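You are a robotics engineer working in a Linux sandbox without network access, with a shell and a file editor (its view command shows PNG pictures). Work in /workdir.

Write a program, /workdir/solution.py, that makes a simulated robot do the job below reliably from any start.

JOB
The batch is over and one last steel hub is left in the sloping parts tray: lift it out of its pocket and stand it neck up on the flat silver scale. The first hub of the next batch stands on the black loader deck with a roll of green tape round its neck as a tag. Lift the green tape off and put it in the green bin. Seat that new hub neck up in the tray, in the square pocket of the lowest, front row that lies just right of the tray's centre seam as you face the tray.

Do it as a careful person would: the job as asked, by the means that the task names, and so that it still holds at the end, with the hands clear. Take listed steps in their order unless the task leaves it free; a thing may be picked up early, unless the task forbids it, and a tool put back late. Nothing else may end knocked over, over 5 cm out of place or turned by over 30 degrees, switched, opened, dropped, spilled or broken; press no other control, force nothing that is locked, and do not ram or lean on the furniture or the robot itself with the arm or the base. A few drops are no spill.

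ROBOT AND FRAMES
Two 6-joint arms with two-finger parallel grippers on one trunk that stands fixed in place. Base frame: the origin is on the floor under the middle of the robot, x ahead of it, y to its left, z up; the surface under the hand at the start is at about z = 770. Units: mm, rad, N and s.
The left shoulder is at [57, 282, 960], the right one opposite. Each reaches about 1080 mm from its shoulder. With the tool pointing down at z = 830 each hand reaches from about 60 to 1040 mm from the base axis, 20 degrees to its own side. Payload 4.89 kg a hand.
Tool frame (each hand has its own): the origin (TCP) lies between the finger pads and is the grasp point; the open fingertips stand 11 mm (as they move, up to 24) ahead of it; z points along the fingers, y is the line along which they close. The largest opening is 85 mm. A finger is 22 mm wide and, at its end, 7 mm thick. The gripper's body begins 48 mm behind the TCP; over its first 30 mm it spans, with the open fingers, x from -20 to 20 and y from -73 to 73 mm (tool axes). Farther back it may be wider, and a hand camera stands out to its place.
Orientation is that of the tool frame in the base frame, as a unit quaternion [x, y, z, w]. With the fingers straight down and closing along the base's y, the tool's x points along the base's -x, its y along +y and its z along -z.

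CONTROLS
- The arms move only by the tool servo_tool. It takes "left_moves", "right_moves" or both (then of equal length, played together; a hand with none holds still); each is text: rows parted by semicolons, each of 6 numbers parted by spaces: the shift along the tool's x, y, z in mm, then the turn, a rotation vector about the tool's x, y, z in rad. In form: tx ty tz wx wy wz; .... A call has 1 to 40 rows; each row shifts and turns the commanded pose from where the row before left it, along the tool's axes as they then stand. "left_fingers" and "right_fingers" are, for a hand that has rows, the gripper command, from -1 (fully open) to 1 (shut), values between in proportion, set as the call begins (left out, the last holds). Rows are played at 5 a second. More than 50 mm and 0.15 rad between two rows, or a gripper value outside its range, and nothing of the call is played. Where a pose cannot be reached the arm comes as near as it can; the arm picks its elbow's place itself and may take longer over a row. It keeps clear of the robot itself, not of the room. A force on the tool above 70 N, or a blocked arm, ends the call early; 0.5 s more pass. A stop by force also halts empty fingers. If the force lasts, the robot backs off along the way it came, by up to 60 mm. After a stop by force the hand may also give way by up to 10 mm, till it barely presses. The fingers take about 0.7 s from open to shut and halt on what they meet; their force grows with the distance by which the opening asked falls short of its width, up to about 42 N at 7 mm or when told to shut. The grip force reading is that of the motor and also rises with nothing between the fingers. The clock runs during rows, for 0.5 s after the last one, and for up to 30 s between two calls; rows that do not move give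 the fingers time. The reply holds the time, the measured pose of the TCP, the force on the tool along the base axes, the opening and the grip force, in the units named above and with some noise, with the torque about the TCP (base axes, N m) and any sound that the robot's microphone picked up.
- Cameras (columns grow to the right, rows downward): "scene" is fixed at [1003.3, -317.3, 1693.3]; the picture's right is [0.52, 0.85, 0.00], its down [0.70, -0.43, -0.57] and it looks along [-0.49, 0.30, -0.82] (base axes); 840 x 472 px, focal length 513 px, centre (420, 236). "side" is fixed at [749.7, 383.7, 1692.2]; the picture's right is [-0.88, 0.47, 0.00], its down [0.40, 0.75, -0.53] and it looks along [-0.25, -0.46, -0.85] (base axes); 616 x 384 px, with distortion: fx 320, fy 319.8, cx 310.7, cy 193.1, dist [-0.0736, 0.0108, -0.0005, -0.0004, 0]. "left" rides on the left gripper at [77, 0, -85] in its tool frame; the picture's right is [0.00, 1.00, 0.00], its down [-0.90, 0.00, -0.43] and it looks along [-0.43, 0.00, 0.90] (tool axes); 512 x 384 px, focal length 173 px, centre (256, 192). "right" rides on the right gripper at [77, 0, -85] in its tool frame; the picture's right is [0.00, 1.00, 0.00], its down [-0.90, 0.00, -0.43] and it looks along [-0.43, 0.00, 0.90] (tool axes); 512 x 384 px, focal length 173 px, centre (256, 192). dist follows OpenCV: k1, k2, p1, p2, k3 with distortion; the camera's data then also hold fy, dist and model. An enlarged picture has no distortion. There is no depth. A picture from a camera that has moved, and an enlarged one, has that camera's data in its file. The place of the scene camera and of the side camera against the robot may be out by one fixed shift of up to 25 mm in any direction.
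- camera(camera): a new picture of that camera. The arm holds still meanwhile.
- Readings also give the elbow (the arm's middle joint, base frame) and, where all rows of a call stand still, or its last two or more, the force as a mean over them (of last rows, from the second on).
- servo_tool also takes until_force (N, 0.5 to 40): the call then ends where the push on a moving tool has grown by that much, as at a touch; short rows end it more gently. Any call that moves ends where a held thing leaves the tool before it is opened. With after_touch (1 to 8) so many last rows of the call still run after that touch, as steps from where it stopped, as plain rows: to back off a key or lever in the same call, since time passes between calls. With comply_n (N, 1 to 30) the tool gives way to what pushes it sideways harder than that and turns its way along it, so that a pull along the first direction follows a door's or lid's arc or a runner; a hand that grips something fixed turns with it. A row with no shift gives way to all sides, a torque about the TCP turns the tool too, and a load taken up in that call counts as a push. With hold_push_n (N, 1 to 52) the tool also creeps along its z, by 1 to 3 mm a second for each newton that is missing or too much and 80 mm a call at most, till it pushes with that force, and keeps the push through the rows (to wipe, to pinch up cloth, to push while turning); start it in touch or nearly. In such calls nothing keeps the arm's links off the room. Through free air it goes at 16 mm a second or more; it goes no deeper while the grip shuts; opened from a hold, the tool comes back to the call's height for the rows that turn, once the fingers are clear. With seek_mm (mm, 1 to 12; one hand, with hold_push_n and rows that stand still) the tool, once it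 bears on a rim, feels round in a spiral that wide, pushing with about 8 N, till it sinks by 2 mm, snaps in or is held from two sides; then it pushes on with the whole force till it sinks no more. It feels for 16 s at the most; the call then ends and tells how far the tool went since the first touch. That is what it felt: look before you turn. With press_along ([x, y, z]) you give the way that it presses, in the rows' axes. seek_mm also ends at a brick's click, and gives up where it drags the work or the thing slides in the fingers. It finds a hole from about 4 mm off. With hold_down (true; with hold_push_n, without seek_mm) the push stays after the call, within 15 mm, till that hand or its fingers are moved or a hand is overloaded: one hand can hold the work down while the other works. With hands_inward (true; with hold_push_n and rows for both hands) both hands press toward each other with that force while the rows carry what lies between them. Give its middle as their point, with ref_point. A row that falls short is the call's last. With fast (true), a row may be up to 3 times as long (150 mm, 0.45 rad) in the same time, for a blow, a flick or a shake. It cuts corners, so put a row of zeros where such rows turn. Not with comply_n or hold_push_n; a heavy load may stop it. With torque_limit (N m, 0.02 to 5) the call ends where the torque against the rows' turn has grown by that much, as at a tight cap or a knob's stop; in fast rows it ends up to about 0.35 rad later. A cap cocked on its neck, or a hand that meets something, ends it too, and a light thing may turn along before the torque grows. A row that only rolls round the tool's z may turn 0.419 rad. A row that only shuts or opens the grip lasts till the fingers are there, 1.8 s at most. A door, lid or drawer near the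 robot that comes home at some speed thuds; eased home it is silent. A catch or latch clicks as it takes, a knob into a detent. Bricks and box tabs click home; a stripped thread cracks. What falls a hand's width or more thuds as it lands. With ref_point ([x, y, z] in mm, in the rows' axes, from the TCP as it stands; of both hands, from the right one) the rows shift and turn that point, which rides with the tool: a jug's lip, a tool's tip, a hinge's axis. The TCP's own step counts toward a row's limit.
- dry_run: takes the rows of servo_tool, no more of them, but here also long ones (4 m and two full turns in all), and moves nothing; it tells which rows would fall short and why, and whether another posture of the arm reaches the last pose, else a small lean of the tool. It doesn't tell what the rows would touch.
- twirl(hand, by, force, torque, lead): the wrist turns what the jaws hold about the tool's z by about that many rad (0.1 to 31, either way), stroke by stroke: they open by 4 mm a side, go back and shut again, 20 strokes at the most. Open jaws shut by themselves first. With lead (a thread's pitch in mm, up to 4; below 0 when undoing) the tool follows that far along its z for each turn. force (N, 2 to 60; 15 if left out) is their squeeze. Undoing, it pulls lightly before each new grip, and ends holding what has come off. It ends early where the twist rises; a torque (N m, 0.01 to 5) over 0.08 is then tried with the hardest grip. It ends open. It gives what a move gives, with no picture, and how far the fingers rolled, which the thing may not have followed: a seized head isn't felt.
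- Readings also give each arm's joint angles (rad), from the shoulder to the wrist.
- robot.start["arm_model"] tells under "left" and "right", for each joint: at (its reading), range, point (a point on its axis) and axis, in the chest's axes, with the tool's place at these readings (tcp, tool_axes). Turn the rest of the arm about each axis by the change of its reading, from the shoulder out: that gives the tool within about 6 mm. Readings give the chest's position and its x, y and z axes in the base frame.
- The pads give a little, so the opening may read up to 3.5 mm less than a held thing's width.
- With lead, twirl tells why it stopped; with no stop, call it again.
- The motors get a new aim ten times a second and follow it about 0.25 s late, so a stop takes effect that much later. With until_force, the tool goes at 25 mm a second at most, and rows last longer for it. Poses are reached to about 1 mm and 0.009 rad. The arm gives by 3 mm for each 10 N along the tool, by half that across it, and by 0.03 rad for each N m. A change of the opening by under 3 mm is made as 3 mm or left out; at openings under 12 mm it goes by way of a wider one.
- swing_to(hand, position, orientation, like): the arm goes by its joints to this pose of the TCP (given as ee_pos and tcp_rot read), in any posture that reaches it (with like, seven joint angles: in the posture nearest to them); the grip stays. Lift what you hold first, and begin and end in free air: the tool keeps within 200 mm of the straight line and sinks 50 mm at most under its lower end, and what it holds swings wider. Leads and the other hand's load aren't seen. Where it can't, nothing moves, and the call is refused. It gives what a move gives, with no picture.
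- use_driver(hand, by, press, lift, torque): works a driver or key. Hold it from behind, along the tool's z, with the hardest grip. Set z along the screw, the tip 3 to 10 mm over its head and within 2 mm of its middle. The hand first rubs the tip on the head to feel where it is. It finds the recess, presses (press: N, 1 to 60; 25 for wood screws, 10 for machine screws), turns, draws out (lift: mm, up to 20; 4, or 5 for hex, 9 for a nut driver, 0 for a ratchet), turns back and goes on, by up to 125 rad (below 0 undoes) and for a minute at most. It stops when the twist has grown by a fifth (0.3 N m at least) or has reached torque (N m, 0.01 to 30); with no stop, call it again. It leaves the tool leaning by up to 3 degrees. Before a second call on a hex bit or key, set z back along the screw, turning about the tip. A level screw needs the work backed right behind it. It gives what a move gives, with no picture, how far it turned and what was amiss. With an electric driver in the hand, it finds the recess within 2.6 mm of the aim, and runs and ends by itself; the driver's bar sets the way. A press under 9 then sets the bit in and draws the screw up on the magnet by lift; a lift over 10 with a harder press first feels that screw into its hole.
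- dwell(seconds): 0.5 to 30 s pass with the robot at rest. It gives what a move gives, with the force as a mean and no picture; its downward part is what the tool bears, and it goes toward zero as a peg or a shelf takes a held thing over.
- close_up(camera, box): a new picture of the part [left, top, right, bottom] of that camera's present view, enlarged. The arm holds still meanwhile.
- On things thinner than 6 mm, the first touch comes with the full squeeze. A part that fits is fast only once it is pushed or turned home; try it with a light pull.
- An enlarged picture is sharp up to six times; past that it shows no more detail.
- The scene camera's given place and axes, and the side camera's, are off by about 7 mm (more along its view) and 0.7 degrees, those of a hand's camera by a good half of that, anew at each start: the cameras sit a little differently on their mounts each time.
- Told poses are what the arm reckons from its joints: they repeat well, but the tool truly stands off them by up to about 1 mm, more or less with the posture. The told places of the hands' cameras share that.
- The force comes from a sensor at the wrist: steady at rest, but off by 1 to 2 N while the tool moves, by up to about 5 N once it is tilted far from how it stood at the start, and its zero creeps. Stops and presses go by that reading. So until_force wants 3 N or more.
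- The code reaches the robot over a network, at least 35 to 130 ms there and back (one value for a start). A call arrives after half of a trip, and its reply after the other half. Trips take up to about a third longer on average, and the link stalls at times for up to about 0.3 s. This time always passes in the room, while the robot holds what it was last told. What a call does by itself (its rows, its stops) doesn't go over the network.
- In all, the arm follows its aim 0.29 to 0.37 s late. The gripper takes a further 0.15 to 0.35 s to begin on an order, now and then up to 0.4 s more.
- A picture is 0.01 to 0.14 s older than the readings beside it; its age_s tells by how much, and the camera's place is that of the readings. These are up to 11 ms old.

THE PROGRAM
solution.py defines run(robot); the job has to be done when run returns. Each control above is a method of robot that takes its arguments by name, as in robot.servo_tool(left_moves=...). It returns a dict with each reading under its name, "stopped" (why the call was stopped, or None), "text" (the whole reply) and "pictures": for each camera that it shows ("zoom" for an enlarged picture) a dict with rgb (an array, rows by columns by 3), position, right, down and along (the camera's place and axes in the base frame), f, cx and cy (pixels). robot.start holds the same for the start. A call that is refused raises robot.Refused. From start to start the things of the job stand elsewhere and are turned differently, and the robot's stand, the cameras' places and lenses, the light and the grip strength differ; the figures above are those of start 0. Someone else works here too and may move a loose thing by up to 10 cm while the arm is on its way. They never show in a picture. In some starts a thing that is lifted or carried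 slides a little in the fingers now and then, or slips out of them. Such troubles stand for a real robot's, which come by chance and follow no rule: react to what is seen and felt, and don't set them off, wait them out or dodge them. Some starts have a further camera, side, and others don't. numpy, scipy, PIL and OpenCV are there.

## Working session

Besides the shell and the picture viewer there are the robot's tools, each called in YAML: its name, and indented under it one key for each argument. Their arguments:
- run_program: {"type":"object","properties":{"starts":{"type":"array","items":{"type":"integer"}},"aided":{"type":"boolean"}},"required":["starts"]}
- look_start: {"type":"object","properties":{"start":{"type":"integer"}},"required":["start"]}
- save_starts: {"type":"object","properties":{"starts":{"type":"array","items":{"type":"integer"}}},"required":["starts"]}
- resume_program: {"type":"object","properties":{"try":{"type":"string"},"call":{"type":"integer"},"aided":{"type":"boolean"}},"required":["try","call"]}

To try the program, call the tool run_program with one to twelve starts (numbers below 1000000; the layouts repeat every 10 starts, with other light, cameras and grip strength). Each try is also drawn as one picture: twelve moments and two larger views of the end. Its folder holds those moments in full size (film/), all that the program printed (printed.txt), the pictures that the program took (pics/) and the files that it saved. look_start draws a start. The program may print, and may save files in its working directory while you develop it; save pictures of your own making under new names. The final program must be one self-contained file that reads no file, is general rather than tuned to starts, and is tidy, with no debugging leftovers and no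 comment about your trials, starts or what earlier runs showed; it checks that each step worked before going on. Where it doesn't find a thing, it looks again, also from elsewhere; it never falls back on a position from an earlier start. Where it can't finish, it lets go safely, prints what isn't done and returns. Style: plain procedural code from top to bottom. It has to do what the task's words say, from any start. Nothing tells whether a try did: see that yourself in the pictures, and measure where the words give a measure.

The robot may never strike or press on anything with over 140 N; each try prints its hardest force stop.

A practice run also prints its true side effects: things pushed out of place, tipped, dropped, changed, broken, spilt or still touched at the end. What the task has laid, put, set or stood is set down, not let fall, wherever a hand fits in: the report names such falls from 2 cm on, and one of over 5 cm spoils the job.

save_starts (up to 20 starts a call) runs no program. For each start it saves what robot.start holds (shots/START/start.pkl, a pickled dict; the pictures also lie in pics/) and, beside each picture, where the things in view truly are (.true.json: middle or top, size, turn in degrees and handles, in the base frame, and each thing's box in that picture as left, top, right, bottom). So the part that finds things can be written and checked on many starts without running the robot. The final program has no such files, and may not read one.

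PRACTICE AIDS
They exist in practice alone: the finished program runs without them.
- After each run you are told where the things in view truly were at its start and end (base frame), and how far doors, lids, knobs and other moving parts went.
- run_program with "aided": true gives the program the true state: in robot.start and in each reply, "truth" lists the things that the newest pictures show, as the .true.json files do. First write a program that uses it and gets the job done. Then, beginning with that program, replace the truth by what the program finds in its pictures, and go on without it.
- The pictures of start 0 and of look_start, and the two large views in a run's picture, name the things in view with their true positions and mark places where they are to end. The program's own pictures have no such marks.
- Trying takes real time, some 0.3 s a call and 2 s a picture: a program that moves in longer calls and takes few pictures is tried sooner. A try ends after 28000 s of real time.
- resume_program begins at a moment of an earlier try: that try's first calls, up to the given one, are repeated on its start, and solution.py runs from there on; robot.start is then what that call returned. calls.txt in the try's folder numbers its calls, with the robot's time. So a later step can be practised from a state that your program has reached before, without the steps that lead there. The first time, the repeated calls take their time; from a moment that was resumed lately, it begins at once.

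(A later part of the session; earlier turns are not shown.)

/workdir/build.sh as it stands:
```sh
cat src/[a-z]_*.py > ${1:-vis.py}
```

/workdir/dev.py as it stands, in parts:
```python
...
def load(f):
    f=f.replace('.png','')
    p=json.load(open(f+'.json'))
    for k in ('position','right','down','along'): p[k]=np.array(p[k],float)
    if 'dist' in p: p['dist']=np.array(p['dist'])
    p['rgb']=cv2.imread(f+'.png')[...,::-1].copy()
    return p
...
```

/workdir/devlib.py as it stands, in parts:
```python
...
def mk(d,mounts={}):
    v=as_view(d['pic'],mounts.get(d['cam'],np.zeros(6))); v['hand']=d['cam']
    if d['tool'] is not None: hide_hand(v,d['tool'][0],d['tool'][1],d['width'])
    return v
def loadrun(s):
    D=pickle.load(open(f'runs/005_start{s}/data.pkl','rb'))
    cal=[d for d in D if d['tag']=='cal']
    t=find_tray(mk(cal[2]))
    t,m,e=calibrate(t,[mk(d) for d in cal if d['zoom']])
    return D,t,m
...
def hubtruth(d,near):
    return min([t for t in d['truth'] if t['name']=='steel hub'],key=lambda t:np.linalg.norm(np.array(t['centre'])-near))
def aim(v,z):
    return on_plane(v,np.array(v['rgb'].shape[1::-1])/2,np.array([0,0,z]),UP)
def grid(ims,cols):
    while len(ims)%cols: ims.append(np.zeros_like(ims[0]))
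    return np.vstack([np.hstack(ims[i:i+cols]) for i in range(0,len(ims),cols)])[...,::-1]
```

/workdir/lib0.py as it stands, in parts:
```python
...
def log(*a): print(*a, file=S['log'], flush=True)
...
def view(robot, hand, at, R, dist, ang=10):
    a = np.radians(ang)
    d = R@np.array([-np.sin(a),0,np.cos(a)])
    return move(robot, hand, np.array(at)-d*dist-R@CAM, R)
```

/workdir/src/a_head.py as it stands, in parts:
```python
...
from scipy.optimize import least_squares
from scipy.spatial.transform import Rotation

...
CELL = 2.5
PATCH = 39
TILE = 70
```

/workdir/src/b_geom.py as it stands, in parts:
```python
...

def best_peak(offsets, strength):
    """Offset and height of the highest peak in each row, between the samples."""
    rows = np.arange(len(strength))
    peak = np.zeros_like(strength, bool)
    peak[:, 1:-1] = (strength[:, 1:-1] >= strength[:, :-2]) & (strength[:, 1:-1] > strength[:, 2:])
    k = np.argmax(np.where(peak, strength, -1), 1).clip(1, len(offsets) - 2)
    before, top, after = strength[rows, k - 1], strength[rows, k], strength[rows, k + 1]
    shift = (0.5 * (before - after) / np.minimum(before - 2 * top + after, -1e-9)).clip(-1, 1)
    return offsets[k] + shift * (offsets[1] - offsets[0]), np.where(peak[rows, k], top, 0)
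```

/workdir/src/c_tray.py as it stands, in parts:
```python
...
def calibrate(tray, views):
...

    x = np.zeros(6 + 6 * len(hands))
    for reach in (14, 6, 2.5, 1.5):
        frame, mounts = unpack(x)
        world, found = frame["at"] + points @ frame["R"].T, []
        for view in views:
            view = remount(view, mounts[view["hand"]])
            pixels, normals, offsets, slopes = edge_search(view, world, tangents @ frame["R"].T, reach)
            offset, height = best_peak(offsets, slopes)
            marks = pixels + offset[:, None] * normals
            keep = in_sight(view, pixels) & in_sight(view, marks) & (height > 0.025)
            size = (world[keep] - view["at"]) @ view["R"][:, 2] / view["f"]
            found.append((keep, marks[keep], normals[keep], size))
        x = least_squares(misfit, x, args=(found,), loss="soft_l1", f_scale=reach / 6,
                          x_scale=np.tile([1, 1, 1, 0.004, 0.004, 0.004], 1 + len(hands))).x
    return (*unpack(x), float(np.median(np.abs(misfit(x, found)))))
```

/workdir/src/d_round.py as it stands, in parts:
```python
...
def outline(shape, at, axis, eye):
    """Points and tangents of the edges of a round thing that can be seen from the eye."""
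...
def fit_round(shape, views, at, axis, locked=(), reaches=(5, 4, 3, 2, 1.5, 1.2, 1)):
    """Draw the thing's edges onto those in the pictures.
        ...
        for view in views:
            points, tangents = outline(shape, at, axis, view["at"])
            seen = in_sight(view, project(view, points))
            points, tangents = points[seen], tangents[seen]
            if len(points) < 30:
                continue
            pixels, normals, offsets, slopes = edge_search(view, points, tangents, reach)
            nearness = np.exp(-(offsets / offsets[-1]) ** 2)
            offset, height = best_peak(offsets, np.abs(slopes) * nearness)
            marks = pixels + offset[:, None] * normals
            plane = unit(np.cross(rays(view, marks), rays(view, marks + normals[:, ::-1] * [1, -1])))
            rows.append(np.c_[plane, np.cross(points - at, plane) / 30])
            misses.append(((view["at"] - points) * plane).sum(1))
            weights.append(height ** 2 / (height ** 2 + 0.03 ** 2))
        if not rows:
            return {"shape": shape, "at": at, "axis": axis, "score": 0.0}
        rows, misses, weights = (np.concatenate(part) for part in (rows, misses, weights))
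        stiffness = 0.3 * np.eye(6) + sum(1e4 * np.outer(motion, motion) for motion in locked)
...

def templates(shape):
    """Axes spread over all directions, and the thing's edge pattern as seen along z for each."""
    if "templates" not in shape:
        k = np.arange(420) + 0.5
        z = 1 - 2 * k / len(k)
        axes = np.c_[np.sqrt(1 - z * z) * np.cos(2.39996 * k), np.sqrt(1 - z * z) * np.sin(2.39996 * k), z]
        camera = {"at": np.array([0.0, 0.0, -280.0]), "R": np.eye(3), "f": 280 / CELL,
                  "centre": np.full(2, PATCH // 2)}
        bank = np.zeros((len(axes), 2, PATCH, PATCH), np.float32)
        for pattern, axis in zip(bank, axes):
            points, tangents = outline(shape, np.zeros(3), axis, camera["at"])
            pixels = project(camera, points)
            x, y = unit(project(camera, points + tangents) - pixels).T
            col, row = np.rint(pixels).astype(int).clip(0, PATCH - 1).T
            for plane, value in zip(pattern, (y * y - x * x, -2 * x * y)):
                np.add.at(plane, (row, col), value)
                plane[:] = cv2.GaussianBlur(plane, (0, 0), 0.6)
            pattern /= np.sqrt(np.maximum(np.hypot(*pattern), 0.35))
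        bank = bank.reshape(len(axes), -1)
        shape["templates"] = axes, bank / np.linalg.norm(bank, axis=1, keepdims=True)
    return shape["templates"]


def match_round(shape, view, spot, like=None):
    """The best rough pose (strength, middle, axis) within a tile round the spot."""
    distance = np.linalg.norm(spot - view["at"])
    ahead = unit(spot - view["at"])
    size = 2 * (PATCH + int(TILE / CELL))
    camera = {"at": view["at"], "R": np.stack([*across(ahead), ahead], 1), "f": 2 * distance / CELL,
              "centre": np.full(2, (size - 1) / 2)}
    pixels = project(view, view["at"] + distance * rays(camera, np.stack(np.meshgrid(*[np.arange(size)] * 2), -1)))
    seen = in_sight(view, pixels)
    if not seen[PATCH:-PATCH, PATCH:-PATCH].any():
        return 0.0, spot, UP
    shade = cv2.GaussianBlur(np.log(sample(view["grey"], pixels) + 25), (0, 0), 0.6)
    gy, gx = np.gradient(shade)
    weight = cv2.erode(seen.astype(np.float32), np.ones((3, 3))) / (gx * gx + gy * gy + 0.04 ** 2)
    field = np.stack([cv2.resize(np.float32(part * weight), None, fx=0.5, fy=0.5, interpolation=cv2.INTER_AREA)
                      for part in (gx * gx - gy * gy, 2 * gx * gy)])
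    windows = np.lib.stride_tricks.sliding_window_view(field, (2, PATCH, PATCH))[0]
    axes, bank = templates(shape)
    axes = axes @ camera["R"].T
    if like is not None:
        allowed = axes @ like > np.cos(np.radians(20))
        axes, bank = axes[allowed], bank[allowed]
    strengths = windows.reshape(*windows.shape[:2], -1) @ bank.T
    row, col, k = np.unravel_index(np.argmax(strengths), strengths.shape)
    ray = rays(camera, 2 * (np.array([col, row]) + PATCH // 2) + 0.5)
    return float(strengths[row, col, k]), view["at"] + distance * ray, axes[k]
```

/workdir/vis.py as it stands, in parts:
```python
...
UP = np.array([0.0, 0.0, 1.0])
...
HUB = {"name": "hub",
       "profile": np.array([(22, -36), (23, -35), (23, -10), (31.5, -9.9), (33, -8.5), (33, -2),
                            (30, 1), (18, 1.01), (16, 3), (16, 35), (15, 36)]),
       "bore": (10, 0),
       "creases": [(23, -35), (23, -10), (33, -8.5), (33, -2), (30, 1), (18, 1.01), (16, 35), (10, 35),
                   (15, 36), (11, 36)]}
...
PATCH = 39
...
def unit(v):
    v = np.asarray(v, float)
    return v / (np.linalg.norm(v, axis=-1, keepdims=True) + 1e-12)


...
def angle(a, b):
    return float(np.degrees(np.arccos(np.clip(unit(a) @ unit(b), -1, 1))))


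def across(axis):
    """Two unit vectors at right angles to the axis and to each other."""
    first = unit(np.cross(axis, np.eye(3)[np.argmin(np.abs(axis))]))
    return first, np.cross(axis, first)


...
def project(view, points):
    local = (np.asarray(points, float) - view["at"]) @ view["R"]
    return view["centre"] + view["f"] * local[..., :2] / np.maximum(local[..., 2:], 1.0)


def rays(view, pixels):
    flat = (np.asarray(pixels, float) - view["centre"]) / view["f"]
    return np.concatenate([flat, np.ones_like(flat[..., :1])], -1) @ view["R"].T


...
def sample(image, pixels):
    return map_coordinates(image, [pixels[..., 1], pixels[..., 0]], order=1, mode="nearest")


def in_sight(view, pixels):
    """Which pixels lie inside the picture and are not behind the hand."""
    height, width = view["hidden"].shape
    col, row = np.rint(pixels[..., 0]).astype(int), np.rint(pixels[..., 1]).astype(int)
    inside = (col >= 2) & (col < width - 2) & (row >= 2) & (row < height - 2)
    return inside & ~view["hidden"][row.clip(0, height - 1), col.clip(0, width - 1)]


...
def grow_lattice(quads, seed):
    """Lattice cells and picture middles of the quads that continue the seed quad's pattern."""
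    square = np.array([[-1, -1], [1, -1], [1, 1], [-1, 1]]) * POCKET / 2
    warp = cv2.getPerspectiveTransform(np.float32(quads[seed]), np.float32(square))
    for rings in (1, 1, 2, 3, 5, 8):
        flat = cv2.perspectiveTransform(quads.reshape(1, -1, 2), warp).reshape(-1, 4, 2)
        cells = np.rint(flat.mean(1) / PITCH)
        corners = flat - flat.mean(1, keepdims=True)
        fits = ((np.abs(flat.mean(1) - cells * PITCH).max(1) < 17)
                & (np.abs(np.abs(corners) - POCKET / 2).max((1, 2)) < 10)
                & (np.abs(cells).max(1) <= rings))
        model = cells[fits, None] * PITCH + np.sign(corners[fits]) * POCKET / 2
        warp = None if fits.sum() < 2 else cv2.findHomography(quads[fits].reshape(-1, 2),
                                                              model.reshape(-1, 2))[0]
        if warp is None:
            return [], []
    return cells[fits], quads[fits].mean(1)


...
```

View /workdir/v/a.png

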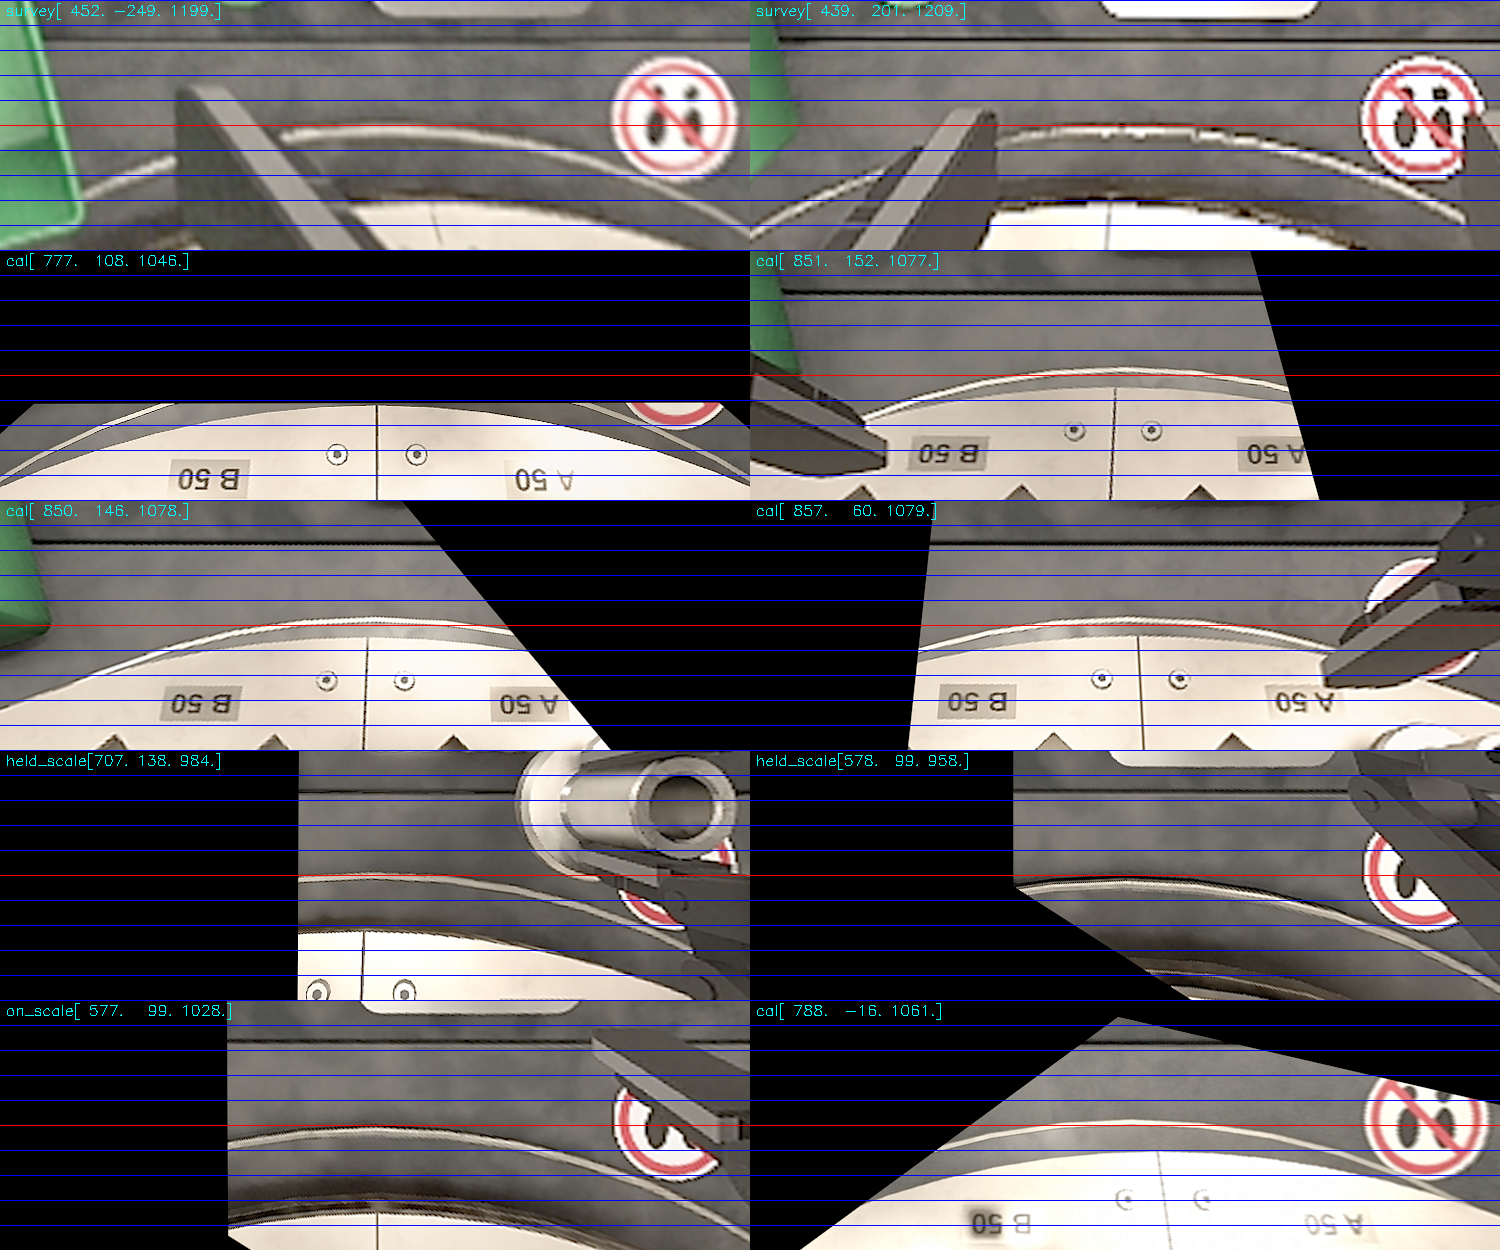

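```bash
cd /workdir && python3 - <<'E'
import re
p='src/d_round.py'; s=open(p).read()
s=s.replace('''    """The best rough pose (strength, middle, axis) within a tile round the spot."""''','''    """Rough poses (strength, middle, axis) of the thing within a tile round the spot."""''')
s=s.replace('''        return 0.0, spot, UP
''','''        return []
''')
i=s.index("    strengths = windows.reshape")
s=s[:i]+'''    strengths = windows.reshape(*windows.shape[:2], -1) @ bank.T
    best = strengths.max(2)
    return [(float(best[row, col]), view["at"] + distance * rays(camera, 2 * (np.array([col, row]) + PATCH // 2) + 0.5),
             axes[strengths[row, col].argmax()])
            for row, col in np.argwhere(best == maximum_filter(best, 7))]
'''
open(p,'w').write(s)
E
sh build.sh
cat > t3.py <<'E'
from devlib import *
import sys
def gz(tray,P):
    n=tray['R'][:,2]; z=tray['at'][2]-((P[...,:2]-tray['at'][:2])@n[:2])/n[2]
    L=(np.concatenate([P[...,:2],z[...,None]],-1)-tray['at'])@tray['R']
    return np.where(np.hypot(L[...,0]-442,L[...,1])<545,z,770)
for s in range(13,23):
    D,tray,m=loadrun(s)
    F=[d for d in D if d['tag']=='fall' and d['zoom']]
    T=hubtruth(F[0],aim(mk(F[0],m),805)); c=np.array(T['centre'])
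    V=[mk(d,m) for d in F]
    ref=[fit_round(HUB,V,a,x) for v in V for _,a,x in sorted(match_round(HUB,v,c),key=lambda q:-q[0])[:4]]
    ref=max(ref,key=lambda r:r['score'])
    print(s,'ref',ref['at']-c,round(angle(ref['axis'],UP)),T['tilt'],round(ref['score'],2))
    for d in [d for d in D if d['tag']=='fall_survey']+F:
        v=mk(d,m)
        if not in_sight(v,project(v,c)): print('   not in sight');continue
        t0=time.time()
        P=np.stack(np.meshgrid(np.arange(-140,141,70),np.arange(-140,141,70),[0]),-1).reshape(-1,3)+c+[20,25,0]; P[:,2]=gz(tray,P)+33
        M=sorted([q for p in P for q in match_round(HUB,v,p)],key=lambda q:-q[0])
        K=[]
        for q in M:
            if all(np.linalg.norm(q[1]-k[1])>9 for k in K): K.append(q)
        off=lambda a:np.linalg.norm(np.cross(a-c,unit(c-v['at'])))
        rank=[i for i,q in enumerate(K) if off(q[1])<7 and angle(q[2],ref['axis'])<20]
        fits=[fit_round(HUB,[v],q[1],q[2]) for q in K[:8]]
        print('   ',d['tag'],d['zoom'],'rank',rank[:1],[round(q[0],1) for q in K[:5]],[(round(f['score'],2),'T' if off(f['at'])<4 and angle(f['axis'],ref['axis'])<10 else '') for f in fits],round(time.time()-t0,1))
E
python3 t3.py
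```

```text
13 ref [0.84 1.08 0.47] 115 116 0.64
    fall_survey False rank [6] [6.4, 6.1, 6.0, 5.9, 5.9] [(0.29, ''), (0.3, ''), (0.36, ''), (0.42, ''), (0.24, ''), (0.24, ''), (0.57, 'T'), (0.24, '')] 0.6
    fall_survey True rank [] [6.6, 6.5, 5.7, 5.7, 5.6] [(0.47, ''), (0.42, ''), (0.3, ''), (0.28, ''), (0.33, ''), (0.32, ''), (0.24, ''), (0.31, '')] 0.5
    fall True rank [11] [6.0, 5.8, 5.7, 5.3, 5.0] [(0.32, ''), (0.21, ''), (0.28, ''), (0.27, ''), (0.25, ''), (0.22, ''), (0.35, ''), (0.26, '')] 0.3
    fall True rank [14] [7.0, 6.3, 6.1, 6.1, 6.0] [(0.48, ''), (0.25, ''), (0.32, ''), (0.45, ''), (0.32, ''), (0.41, ''), (0.32, ''), (0.28, '')] 0.4
14 ref [ 0.52 -0.16 -0.04] 68 69 0.65
    fall_survey False rank [4] [10.1, 9.7, 9.6, 9.4, 8.9] [(0.38, ''), (0.42, ''), (0.37, ''), (0.39, ''), (0.58, 'T'), (0.58, 'T'), (0.31, ''), (0.27, '')] 0.5
   not in sight
    fall True rank [0] [6.9, 5.0, 4.8, 4.6, 4.5] [(0.67, 'T'), (0.33, ''), (0.43, ''), (0.2, ''), (0.26, ''), (0.4, ''), (0.43, ''), (0.25, '')] 0.3
    fall True rank [1] [5.4, 5.1, 4.7, 4.4, 4.4] [(0.32, ''), (0.37, 'T'), (0.26, ''), (0.39, ''), (0.36, ''), (0.45, ''), (0.24, ''), (0.22, '')] 0.6
15 ref [-0.86 -0.54 -0.06] 69 69 0.69
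    fall_survey False rank [73] [5.6, 5.6, 5.4, 5.4, 5.3] [(0.37, ''), (0.22, ''), (0.26, ''), (0.34, ''), (0.29, ''), (0.38, ''), (0.35, ''), (0.21, '')] 0.6
    fall_survey True rank [54] [5.5, 5.5, 5.4, 5.1, 5.1] [(0.35, ''), (0.29, ''), (0.39, ''), (0.39, ''), (0.44, ''), (0.23, ''), (0.44, ''), (0.23, '')] 0.6
    fall True rank [17] [6.9, 6.1, 6.0, 5.9, 5.8] [(0.35, ''), (0.39, ''), (0.36, ''), (0.29, ''), (0.33, ''), (0.35, ''), (0.36, ''), (0.36, '')] 0.3
    fall True rank [16] [7.4, 6.6, 6.4, 6.4, 6.0] [(0.34, ''), (0.31, ''), (0.33, ''), (0.31, ''), (0.46, ''), (0.36, ''), (0.37, ''), (0.42, '')] 0.4
16 ref [ 0.   -0.1   0.08] 0 0 0.76
    fall_survey False rank [0] [12.6, 9.1, 7.4, 7.4, 7.1] [(0.36, 'T'), (0.3, ''), (0.42, ''), (0.22, ''), (0.22, ''), (0.22, ''), (0.22, ''), (0.19, '')] 0.6
    fall_survey True rank [0] [14.0, 8.8, 7.6, 6.6, 6.5] [(0.36, 'T'), (0.64, ''), (0.49, ''), (0.34, ''), (0.27, ''), (0.32, ''), (0.25, ''), (0.27, '')] 0.6
    fall True rank [0] [12.3, 6.3, 6.2, 6.0, 6.0] [(0.8, 'T'), (0.25, ''), (0.32, ''), (0.43, ''), (0.42, ''), (0.47, ''), (0.44, ''), (0.19, '')] 0.3
    fall True rank [] [10.0, 6.5, 6.4, 6.4, 6.3] [(0.37, ''), (0.28, ''), (0.32, ''), (0.32, ''), (0.27, ''), (0.22, ''), (0.29, ''), (0.31, '')] 0.5
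17 ref [ 0.73  1.09 -0.3 ] 69 69 0.74
    fall_survey False rank [1] [7.5, 6.4, 5.9, 5.8, 5.5] [(0.35, ''), (0.36, 'T'), (0.42, ''), (0.38, ''), (0.44, ''), (0.4, ''), (0.19, ''), (0.39, '')] 0.6
   not in sight
    fall True rank [0] [6.3, 6.0, 5.4, 5.3, 5.3] [(0.77, 'T'), (0.32, ''), (0.29, ''), (0.32, ''), (0.23, ''), (0.35, ''), (0.19, ''), (0.35, '')] 0.4
    fall True rank [] [6.3, 5.2, 5.2, 5.1, 5.1] [(0.28, ''), (0.38, ''), (0.27, ''), (0.4, ''), (0.29, ''), (0.32, ''), (0.21, ''), (0.18, '')] 0.5
18 ref [0.56 0.91 0.06] 0 0 0.78
   not in sight
   not in sight
    fall True rank [0] [13.1, 6.6, 6.4, 5.1, 5.0] [(0.77, 'T'), (0.34, ''), (0.27, ''), (0.18, ''), (0.21, ''), (0.23, ''), (0.2, ''), (0.16, '')] 0.3
    fall True rank [0] [11.2, 7.3, 6.2, 5.8, 5.8] [(0.79, 'T'), (0.33, ''), (0.37, ''), (0.35, ''), (0.27, ''), (0.41, ''), (0.29, ''), (0.34, '')] 0.6
19 ref [-0.23  0.89  0.28] 54 54 0.71
    fall_survey False rank [1] [8.6, 8.1, 6.9, 6.9, 6.5] [(0.44, ''), (0.55, 'T'), (0.32, ''), (0.36, ''), (0.32, ''), (0.24, ''), (0.3, ''), (0.32, '')] 0.6
    fall_survey True rank [0] [8.5, 6.2, 6.1, 6.0, 6.0] [(0.71, 'T'), (0.27, ''), (0.34, ''), (0.28, ''), (0.33, ''), (0.42, ''), (0.31, ''), (0.31, '')] 0.5
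    fall True rank [0] [8.6, 5.1, 4.6, 4.5, 3.9] [(0.72, 'T'), (0.28, ''), (0.24, ''), (0.42, ''), (0.21, ''), (0.42, ''), (0.25, ''), (0.45, '')] 0.3
    fall True rank [0] [9.1, 6.4, 6.4, 6.1, 5.9] [(0.75, 'T'), (0.43, 'T'), (0.51, ''), (0.31, ''), (0.54, ''), (0.32, ''), (0.46, ''), (0.26, '')] 0.6
20 ref [0.09 0.21 0.62] 69 69 0.68
   not in sight
   not in sight
    fall True rank [0] [6.6, 4.4, 4.2, 3.8, 3.5] [(0.38, ''), (0.3, ''), (0.21, ''), (0.25, ''), (0.24, ''), (0.2, ''), (0.18, ''), (0.19, '')] 0.3
    fall True rank [0] [8.8, 4.8, 4.3, 3.8, 3.7] [(0.77, 'T'), (0.31, ''), (0.25, ''), (0.27, ''), (0.28, ''), (0.24, ''), (0.2, ''), (0.22, '')] 0.7
21 ref [ 0.39 -0.64 -0.44] 0 0 0.72
    fall_survey False rank [5] [9.6, 9.5, 9.4, 9.3, 9.2] [(0.41, ''), (0.39, ''), (0.37, ''), (0.37, ''), (0.42, ''), (0.33, 'T'), (0.31, ''), (0.31, '')] 0.6
    fall_survey True rank [0] [12.5, 8.8, 8.7, 8.7, 8.6] [(0.41, 'T'), (0.38, ''), (0.29, ''), (0.38, ''), (0.4, ''), (0.36, ''), (0.32, ''), (0.32, '')] 0.5
    fall True rank [0] [12.2, 6.6, 6.4, 6.0, 5.4] [(0.77, 'T'), (0.35, ''), (0.39, ''), (0.35, ''), (0.28, ''), (0.32, ''), (0.25, ''), (0.23, '')] 0.3
    fall True rank [0] [9.4, 6.9, 6.5, 6.0, 6.0] [(0.42, 'T'), (0.33, ''), (0.37, ''), (0.36, ''), (0.37, ''), (0.34, ''), (0.31, ''), (0.51, '')] 0.5
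22 ref [0.69 0.07 2.12] 115 116 0.72
   not in sight
   not in sight
    fall True rank [0] [6.3, 5.1, 5.1, 5.0, 4.8] [(0.77, 'T'), (0.21, ''), (0.3, ''), (0.23, ''), (0.28, ''), (0.28, ''), (0.23, ''), (0.26, '')] 0.4
    fall True rank [9] [6.4, 6.4, 6.3, 6.1, 6.0] [(0.34, ''), (0.39, ''), (0.37, ''), (0.32, ''), (0.26, ''), (0.4, ''), (0.32, ''), (0.28, '')] 0.6
```

```bash
cd /workdir && python3 - <<'E'
from devlib import *
ims=[]
for s in (13,14,15,17,20,22):
    D,tray,m=loadrun(s)
    F=[d for d in D if d['tag']=='fall' and d['zoom']]
    for d in F: ims.append(cv2.resize(d['pic']['rgb'][:,64:448] if d['pic']['rgb'].shape[1]>400 else d['pic']['rgb'],(360,360)))
    print(F[0]['pic']['rgb'].shape)
cv2.imwrite('v/a.png',grid(ims,4))
E
```

```text
(384, 512, 3)
(384, 512, 3)
(384, 512, 3)
(384, 512, 3)
(384, 512, 3)
(384, 512, 3)
```

View /workdir/v/a.png

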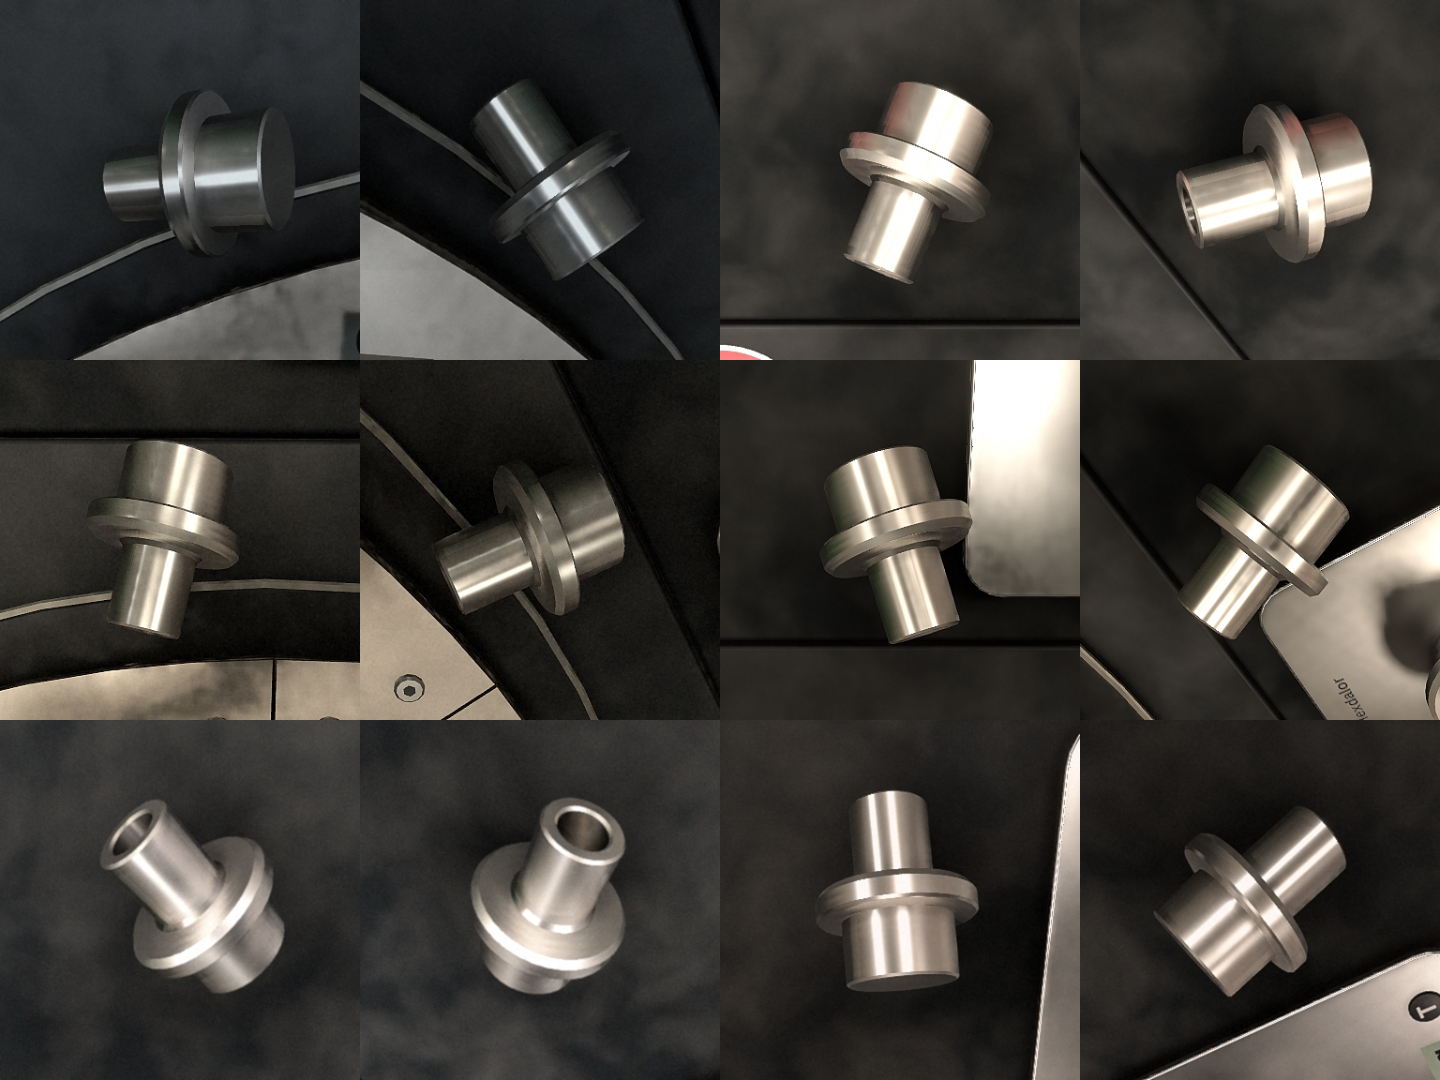

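```bash
cd /workdir && python3 - <<'E'
p='src/d_round.py'; s=open(p).read()
i=s.index("def templates(shape):")
s=s[:i]+'''def templates(shape):
    """Axes spread over all directions, and the thing's edges as seen along z for each of them."""
    if "templates" not in shape:
        k = np.arange(1000) + 0.5
        z = 1 - 2 * k / len(k)
        axes = np.c_[np.sqrt(1 - z * z) * np.cos(2.39996 * k), np.sqrt(1 - z * z) * np.sin(2.39996 * k), z]
        camera = {"at": np.array([0.0, 0.0, -260.0]), "R": np.eye(3), "f": 260 / CELL,
                  "centre": np.full(2, PATCH // 2)}
        bank = lil_matrix((len(axes), BINS * PATCH * PATCH), dtype=np.float32)
        for index, axis in enumerate(axes):
            points, tangents = outline(shape, np.zeros(3), axis, camera["at"])
            pixels = project(camera, points)
            x, y = (project(camera, points + tangents) - pixels).T
            slant = np.rint(np.arctan2(x, -y) / np.pi * BINS).astype(int) % BINS
            col, row = np.rint(pixels).astype(int).clip(0, PATCH - 1).T
            cells = np.unique((slant * PATCH + row) * PATCH + col)
            bank[index, cells] = 1 / len(cells)
        shape["templates"] = axes, bank.tocsr()
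    return shape["templates"]


def match_round(shape, view, spot, like=None):
    """Rough poses (strength, middle, axis) of the thing within a tile round the spot."""
    distance = np.linalg.norm(spot - view["at"])
    ahead = unit(spot - view["at"])
    size = 2 * (PATCH + int(TILE / CELL))
    camera = {"at": view["at"], "R": np.stack([*across(ahead), ahead], 1), "f": 2 * distance / CELL,
              "centre": np.full(2, size // 2 - 1)}
    pixels = project(view, view["at"] + distance * rays(camera, np.stack(np.meshgrid(*[np.arange(size)] * 2), -1)))
    seen = in_sight(view, pixels)
    if not seen[PATCH:-PATCH, PATCH:-PATCH].any():
        return []
    gy, gx = np.gradient(cv2.GaussianBlur(np.log(sample(view["grey"], pixels) + 25), (0, 0), P['blur']))
    steep = np.hypot(gx, gy)
    slants = np.arctan2(gy, gx) - np.arange(BINS)[:, None, None] * np.pi / BINS
    edges = steep ** 2 / (steep ** 2 + P['t'] ** 2) * np.maximum(np.cos(2 * slants), 0) ** P['p']
    edges = np.where(cv2.erode(seen.astype(np.uint8), np.ones((3, 3))), edges, 0.3)
    edges = maximum_filter(edges.astype(np.float32), (1, P['m'], P['m']))[:, ::2, ::2]
    windows = np.lib.stride_tricks.sliding_window_view(edges, (PATCH, PATCH), (1, 2))
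    axes, bank = templates(shape)
    axes = axes @ camera["R"].T
    if like is not None:
        allowed = axes @ like > np.cos(np.radians(20))
        axes, bank = axes[allowed], bank[allowed]
    strengths = (bank @ windows.transpose(0, 3, 4, 1, 2).reshape(bank.shape[1], -1)).reshape(-1, *windows.shape[1:3])
    best = strengths.max(0)
    return [(float(best[row, col]), view["at"] + distance * rays(camera, 2 * (np.array([col, row]) + PATCH // 2)),
             axes[strengths[:, row, col].argmax()])
            for row, col in np.argwhere(best == maximum_filter(best, 7))]
P=dict(blur=0.5,t=0.03,p=2,m=3)
'''
open(p,'w').write(s)
p='src/a_head.py'; s=open(p).read()
s=s.replace("from scipy.spatial","from scipy.sparse import lil_matrix\nfrom scipy.spatial").replace("TILE = 70","TILE = 70\nBINS = 8")
open(p,'w').write(s)
E
sh build.sh
cat > t3.py <<'E'
from devlib import *
import sys
def gz(tray,P):
    n=tray['R'][:,2]; z=tray['at'][2]-((P[...,:2]-tray['at'][:2])@n[:2])/n[2]
    L=(np.concatenate([P[...,:2],z[...,None]],-1)-tray['at'])@tray['R']
    return np.where(np.hypot(L[...,0]-442,L[...,1])<545,z,770)
if not os.path.exists('cases.pkl'):
  cases=[]
  for s in range(13,23):
    D,tray,m=loadrun(s)
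    F=[d for d in D if d['tag']=='fall' and d['zoom']]
    T=hubtruth(F[0],aim(mk(F[0],m),805)); c=np.array(T['centre'])
    V=[mk(d,m) for d in F]
    ref=[fit_round(HUB,V,a,x) for v in V for _,a,x in sorted(match_round(HUB,v,c),key=lambda q:-q[0])[:4]]
    ref=max(ref,key=lambda r:r['score'])
    print(s,'ref',ref['at']-c,round(angle(ref['axis'],UP)),T['tilt'],round(ref['score'],2))
    for d in [d for d in D if d['tag']=='fall_survey']+F:
        v=mk(d,m)
        if in_sight(v,project(v,c)): cases.append((s,d['tag'],d['zoom'],v,ref['at'],ref['axis'],tray))
  pickle.dump(cases,open('cases.pkl','wb'))
cases=pickle.load(open('cases.pkl','rb'))
def ev(verbose):
    out=[]
    for s,tag,zoom,v,c,ax,tray in cases:
        t0=time.time()
        G=np.stack(np.meshgrid(np.arange(-70,71,70),np.arange(-70,71,70),[0]),-1).reshape(-1,3)+c+[20,25,0]; G[:,2]=gz(tray,G)+33
        M=sorted([q for p in G for q in match_round(HUB,v,p)],key=lambda q:-q[0])
        off=lambda a:np.linalg.norm(np.cross(a-c,unit(c-v['at'])))
        tr=[q for q in M if off(q[1])<7 and angle(q[2],ax)<20]
        fa=[q for q in M if off(q[1])>25]
        out.append((tr[0][0] if tr else 0)-fa[0][0])
        if verbose: print(s,tag,zoom,[(round(q[0],2),round(off(q[1]),1),round(angle(q[2],ax))) for q in tr[:1]],round(M[0][0],2),round(fa[0][0],2),round(time.time()-t0,1))
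    return np.array(out)
if __name__=='__main__':
    t0=time.time(); templates(HUB); print(time.time()-t0)
    ev(True)
    for kw in (dict(t=0.02),dict(t=0.05),dict(p=1),dict(p=4),dict(m=2),dict(m=1)):
        old=dict(vis.P); vis.P.update(kw); o=ev(False); print(kw,np.sort(o)[:8],np.median(o)); vis.P.update(old)
E
python3 t3.py
```

```text
13 ref [0.84 1.08 0.47] 115 116 0.64
14 ref [ 0.52 -0.16 -0.04] 68 69 0.65
15 ref [-0.86 -0.54 -0.06] 69 69 0.69
16 ref [ 0.   -0.11  0.1 ] 0 0 0.76
17 ref [ 0.73  1.09 -0.3 ] 69 69 0.74
18 ref [0.56 0.91 0.06] 0 0 0.78
19 ref [-0.23  0.89  0.28] 54 54 0.71
20 ref [0.09 0.21 0.62] 69 69 0.68
21 ref [ 0.39 -0.64 -0.44] 0 0 0.72
22 ref [0.69 0.07 2.11] 115 116 0.72
5.9604644775390625e-06
13 fall_survey False [(0.71, np.float64(2.1), 5)] 0.71 0.52 0.3
13 fall_survey True [(0.76, np.float64(2.1), 5)] 0.76 0.56 0.3
13 fall True [(0.74, np.float64(0.5), 8)] 0.74 0.61 0.2
13 fall True [(0.74, np.float64(0.6), 2)] 0.74 0.63 0.3
14 fall_survey False [(0.76, np.float64(1.6), 7)] 0.76 0.5 0.3
14 fall True [(0.76, np.float64(0.3), 5)] 0.76 0.5 0.3
14 fall True [] 0.67 0.6 0.3
15 fall_survey False [(0.67, np.float64(0.2), 4)] 0.67 0.52 0.3
15 fall_survey True [(0.77, np.float64(0.2), 4)] 0.77 0.59 0.4
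15 fall True [(0.74, np.float64(0.4), 6)] 0.74 0.65 0.2
15 fall True [(0.74, np.float64(3.5), 4)] 0.74 0.68 0.3
16 fall_survey False [(0.82, np.float64(0.9), 6)] 0.82 0.52 0.3
16 fall_survey True [(0.93, np.float64(0.9), 6)] 0.93 0.55 0.4
16 fall True [(0.92, np.float64(0.6), 4)] 0.92 0.53 0.4
16 fall True [(0.83, np.float64(4.2), 4)] 0.83 0.59 0.3
17 fall_survey False [(0.68, np.float64(0.6), 2)] 0.68 0.48 0.3
17 fall True [(0.78, np.float64(0.2), 8)] 0.78 0.56 0.3
17 fall True [(0.74, np.float64(1.9), 3)] 0.74 0.58 0.3
18 fall True [(0.94, np.float64(0.6), 5)] 0.94 0.51 0.3
18 fall True [(0.87, np.float64(2.7), 2)] 0.87 0.57 0.3
19 fall_survey False [(0.79, np.float64(1.0), 7)] 0.8 0.8 0.3
19 fall_survey True [(0.82, np.float64(1.0), 7)] 0.82 0.62 0.4
19 fall True [(0.83, np.float64(1.6), 9)] 0.83 0.55 0.3
19 fall True [(0.81, np.float64(1.2), 4)] 0.81 0.59 0.3
20 fall True [(0.76, np.float64(0.2), 11)] 0.76 0.47 0.3
20 fall True [(0.75, np.float64(0.7), 13)] 0.75 0.48 0.4
21 fall_survey False [(0.68, np.float64(0.5), 8)] 0.79 0.79 0.3
21 fall_survey True [(0.9, np.float64(0.5), 8)] 0.9 0.76 0.4
21 fall True [(0.92, np.float64(0.6), 9)] 0.92 0.63 0.3
21 fall True [(0.82, np.float64(2.3), 3)] 0.82 0.62 0.3
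22 fall True [(0.8, np.float64(2.3), 3)] 0.8 0.59 0.4
22 fall True [(0.75, np.float64(2.8), 3)] 0.75 0.64 0.4
{'t': 0.02} [-0.66 -0.09 -0.    0.03  0.07  0.08  0.08  0.13] 0.19465410709381104
{'t': 0.05} [-0.52 -0.48 -0.13 -0.03  0.07  0.09  0.12  0.13] 0.18668827414512634
{'p': 1} [-0.12  0.    0.04  0.06  0.11  0.12  0.12  0.12] 0.21448341012001038
{'p': 4} [-0.53 -0.49 -0.09 -0.02  0.05  0.06  0.09  0.1 ] 0.18671298027038574
{'m': 2} [-0.55 -0.52 -0.5  -0.48 -0.14 -0.04  0.03  0.05] 0.13996249437332153
{'m': 1} [-0.63 -0.48 -0.46 -0.44 -0.42 -0.39 -0.38 -0.37] 0.011568114161491394
```

```bash
cd /workdir && python3 - <<'E'
p='src/d_round.py'; s=open(p).read()
s=s.replace("P['blur']","0.5").replace("P['t']","0.03").replace(" ** P['p']","").replace("(1, P['m'], P['m'])","(1, 3, 3)").replace("P=dict(blur=0.5,t=0.03,p=2,m=3)\n","")
open(p,'w').write(s)
E
sh build.sh
cat > t4.py <<'E'
from t3 import *
rng=np.random.default_rng(0)
starts=[]
for s,tag,zoom,v,c,ax,tray in cases:
    if not zoom: continue
    for k in range(3):
        p=c+rng.normal(size=3)*[15,15,5]
        M=sorted(match_round(HUB,v,p),key=lambda q:-q[0])
        starts.append((s,v,c,ax,M[0]))
for reaches in [(5,4,3,2,1.5,1.2,1),(3,3,2,2,1.5,1.2,1),(3,3,3,3,2,2,2,1.5,1.5,1,1),(2,2,2,1.5,1.5,1,1),(6,6,5,5,4,4,3,3,2,2,1.5,1)]:
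    t0=time.time(); R=[]
    for s,v,c,ax,q in starts:
        f=fit_round(HUB,[v],q[1],q[2],reaches=reaches)
        R.append((f['score'],np.linalg.norm(np.cross(f['at']-c,unit(c-v['at']))),np.linalg.norm(f['at']-c),angle(f['axis'],ax)))
    R=np.array(R); print(reaches,(R[:,0]>0.6).mean(),np.median(R,0),R.max(0),(time.time()-t0)/len(R))
E
python3 t4.py
```

```text
(5, 4, 3, 2, 1.5, 1.2, 1) 0.8266666666666667 [0.72 0.17 0.89 0.22] [ 0.8  29.46 40.25 87.4 ] 0.015287030537923177
(3, 3, 2, 2, 1.5, 1.2, 1) 0.7866666666666666 [0.72 0.17 0.89 0.23] [ 0.8  29.56 40.5  87.08] 0.014250844319661459
(3, 3, 3, 3, 2, 2, 2, 1.5, 1.5, 1, 1) 0.8133333333333334 [0.72 0.17 0.92 0.21] [ 0.8  29.79 41.75 87.21] 0.023490864435831704
(2, 2, 2, 1.5, 1.5, 1, 1) 0.7333333333333333 [0.72 0.17 0.92 0.23] [ 0.8  28.86 39.35 88.81] 0.013318204879760742
(6, 6, 5, 5, 4, 4, 3, 3, 2, 2, 1.5, 1) 0.8133333333333334 [0.72 0.17 0.78 0.25] [ 0.8  29.33 40.3  87.38] 0.0301620356241862
```

```bash
cd /workdir && cat > t4.py <<'E'
from t3 import *
rng=np.random.default_rng(0)
starts=[]
for s,tag,zoom,v,c,ax,tray in cases:
    if not zoom: continue
    for k in range(4):
        p=c+rng.uniform(-1,1,size=3)*[22,22,8]
        M=sorted(match_round(HUB,v,p),key=lambda q:-q[0])
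        starts.append((s,v,c,ax,M[0]))
def settle(v,at,axis,n,sp,sa):
    rng=np.random.default_rng(1)
    best=fit_round(HUB,[v],at,axis)
    for k in range(n):
        base=best if k%2 else dict(at=at,axis=axis)
        f=fit_round(HUB,[v],base['at']+rng.normal(size=3)*sp,unit(base['axis']+rng.normal(size=3)*sa))
        if f['score']>best['score']: best=f
    return best
for n,sp,sa in [(0,0,0),(6,2,0.07),(6,3,0.12),(12,2.5,0.1),(12,4,0.1)]:
    t0=time.time(); R=[]
    for s,v,c,ax,q in starts:
        f=settle(v,q[1],q[2],n,sp,sa)
        R.append((f['score'],np.linalg.norm(np.cross(f['at']-c,unit(c-v['at']))),np.linalg.norm(f['at']-c),angle(f['axis'],ax)))
        if n==12 and f['score']<0.6: print('  ',s,np.array(R[-1]),round(q[0],2),q[1]-c,round(angle(q[2],ax)))
    R=np.array(R); print(n,sp,sa,(R[:,0]>0.6).mean(),np.median(R,0),R.max(0),(time.time()-t0)/len(R))
E
python3 t4.py
```

```text
0 0 0 0.79 [0.72 0.18 0.89 0.23] [ 0.79  1.98 14.46  8.6 ] 0.0151055645942688
6 2 0.07 0.83 [0.72 0.17 0.87 0.22] [ 0.8   1.71 14.46  8.61] 0.11278218030929565
6 3 0.12 0.8 [0.72 0.17 0.89 0.22] [ 0.79  1.72 14.46  8.16] 0.09570889949798583
   15 [0.56 0.11 2.47 0.56] 0.81 [ 0.8  -0.89 -8.32] 2
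   15 [0.56 0.22 2.62 0.72] 0.79 [1.04 1.03 1.24] 1
   15 [0.57 0.2  2.56 0.68] 0.8 [ 1.78 -0.52 -1.15] 4
   15 [0.57 0.18 2.36 0.65] 0.8 [0.14 0.67 6.99] 4
   16 [ 0.49  1.71 13.36  1.98] 0.95 [-0.61  0.81  8.55] 4
   16 [ 0.48  1.66 14.46  1.89] 0.96 [ 1.9  -0.88 -6.58] 3
   16 [ 0.49  1.68 13.9   2.  ] 0.95 [ 0.83 -1.35 -5.15] 4
   16 [ 0.49  1.71 13.38  1.99] 0.95 [-0.72 -0.03  6.24] 1
   18 [0.57 0.6  0.98 6.76] 0.95 [ 0.45  1.06 -0.24] 7
   18 [0.59 0.7  1.61 8.11] 0.96 [-0.96 -0.13  6.67] 6
   21 [ 0.45  0.66 11.47  8.62] 0.92 [ 0.58 -2.02  0.48] 9
   21 [ 0.45  0.64 11.5   8.65] 0.91 [ 1.54 -1.16  0.22] 7
   21 [ 0.51  1.02 10.12  1.33] 0.92 [-0.65  0.72 -7.95] 9
   21 [0.51 1.03 9.88 1.33] 0.92 [-0.23 -0.2  -1.87] 4
   21 [0.58 0.66 0.66 7.53] 0.95 [-0.49  0.23  2.16] 7
12 2.5 0.1 0.85 [0.72 0.16 0.87 0.21] [ 0.8   1.71 14.46  8.65] 0.15326508045196532
   15 [0.56 0.27 3.04 0.83] 0.81 [ 0.8  -0.89 -8.32] 2
   15 [0.56 0.22 2.62 0.72] 0.79 [1.04 1.03 1.24] 1
   15 [0.55 0.41 3.86 1.1 ] 0.8 [ 1.78 -0.52 -1.15] 4
   15 [0.57 0.05 1.73 0.5 ] 0.8 [0.14 0.67 6.99] 4
   16 [ 0.49  1.71 13.36  1.98] 0.95 [-0.61  0.81  8.55] 4
   16 [ 0.48  1.66 14.46  1.89] 0.96 [ 1.9  -0.88 -6.58] 3
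   16 [ 0.49  1.68 13.9   2.  ] 0.95 [ 0.83 -1.35 -5.15] 4
   16 [ 0.49  1.71 13.02  2.01] 0.95 [-0.72 -0.03  6.24] 1
   18 [0.59 0.67 1.37 8.12] 0.95 [ 0.45  1.06 -0.24] 7
   21 [ 0.51  1.02 10.52  1.4 ] 0.92 [ 0.58 -2.02  0.48] 9
   21 [ 0.51  1.02 10.52  1.4 ] 0.91 [ 1.54 -1.16  0.22] 7
   21 [ 0.51  1.01 10.55  1.42] 0.92 [-0.65  0.72 -7.95] 9
   21 [ 0.51  1.03 10.01  1.34] 0.92 [-0.23 -0.2  -1.87] 4
   21 [0.59 0.65 0.65 7.36] 0.95 [-0.49  0.23  2.16] 7
12 4 0.1 0.86 [0.72 0.17 0.81 0.22] [ 0.8   1.71 14.46  8.12] 0.163971107006073
```

```bash
cd /workdir && python3 - <<'E'
p='src/b_geom.py'; s=open(p).read()
i=s.index("def best_peak")
s=s[:i]+'''def best_peak(offsets, strength, merit):
    """Offset and height of the peak with most merit in each row, between the samples."""
    rows = np.arange(len(strength))
    peak = np.zeros_like(strength, bool)
    peak[:, 1:-1] = (strength[:, 1:-1] >= strength[:, :-2]) & (strength[:, 1:-1] > strength[:, 2:])
    k = np.argmax(np.where(peak, merit, -1), 1).clip(1, len(offsets) - 2)
    before, top, after = strength[rows, k - 1], strength[rows, k], strength[rows, k + 1]
    shift = (0.5 * (before - after) / np.minimum(before - 2 * top + after, -1e-9)).clip(-1, 1)
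    return offsets[k] + shift * (offsets[1] - offsets[0]), np.where(peak[rows, k], top, 0)
'''
open(p,'w').write(s)
p='src/c_tray.py'; s=open(p).read()
s=s.replace("best_peak(offsets, slopes)","best_peak(offsets, slopes, slopes)")
open(p,'w').write(s)
p='src/d_round.py'; s=open(p).read()
s=s.replace('''            offset, height = best_peak(offsets, np.abs(slopes) * nearness)
''','''            offset, height = best_peak(offsets, np.abs(slopes), nearness * slopes ** 2 / (slopes ** 2 + P['t'] ** 2))
''')
s+="P=dict(t=0.03)\n"
open(p,'w').write(s)
E
sh build.sh
cat >> t4.py <<'E'
E
python3 - <<'E'
src=open('/workdir/t4.py').read().split("for n,sp,sa in")[0]
import os; os.chdir('/workdir'); import sys; sys.path.insert(0,'.')
exec(src)
for t in (0.02,0.04,0.1):
  vis.P['t']=t
  for n,sp,sa in [(0,0,0),(6,2.5,0.08)]:
    t0=time.time(); R=[]
    for s,v,c,ax,q in starts:
        f=settle(v,q[1],q[2],n,sp,sa)
        R.append((f['score'],np.linalg.norm(np.cross(f['at']-c,unit(c-v['at']))),np.linalg.norm(f['at']-c),angle(f['axis'],ax)))
    R=np.array(R); print(t,n,sp,sa,((R[:,2]<5)&(R[:,3]<3)).mean(),np.median(R,0),R.max(0),R[:,0].min(),(time.time()-t0)/len(R))
E
```

```text
0.02 0 0 0 0.83 [0.68 0.18 0.94 0.2 ] [ 0.8   1.99 12.18  8.54] 0.3456778940138915 0.014350173473358154
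0.02 6 2.5 0.08 0.86 [0.69 0.17 0.89 0.19] [ 0.8   2.06 15.63  7.69] 0.3745884291582722 0.10114212274551392
0.04 0 0 0 0.82 [0.68 0.18 0.94 0.19] [ 0.79  1.95 12.18  8.63] 0.3483049642199167 0.014505455493927002
0.04 6 2.5 0.08 0.88 [0.7  0.16 0.94 0.16] [ 0.79  1.43 18.48 14.93] 0.37620313707405706 0.10272981643676758
0.1 0 0 0 0.83 [0.66 0.17 0.95 0.19] [ 0.77  1.82 13.81  8.62] 0.3485877319608195 0.014575555324554443
0.1 6 2.5 0.08 0.85 [0.67 0.16 0.87 0.19] [ 0.78  1.82 18.4  14.6 ] 0.3781558045359837 0.10051290273666381
```

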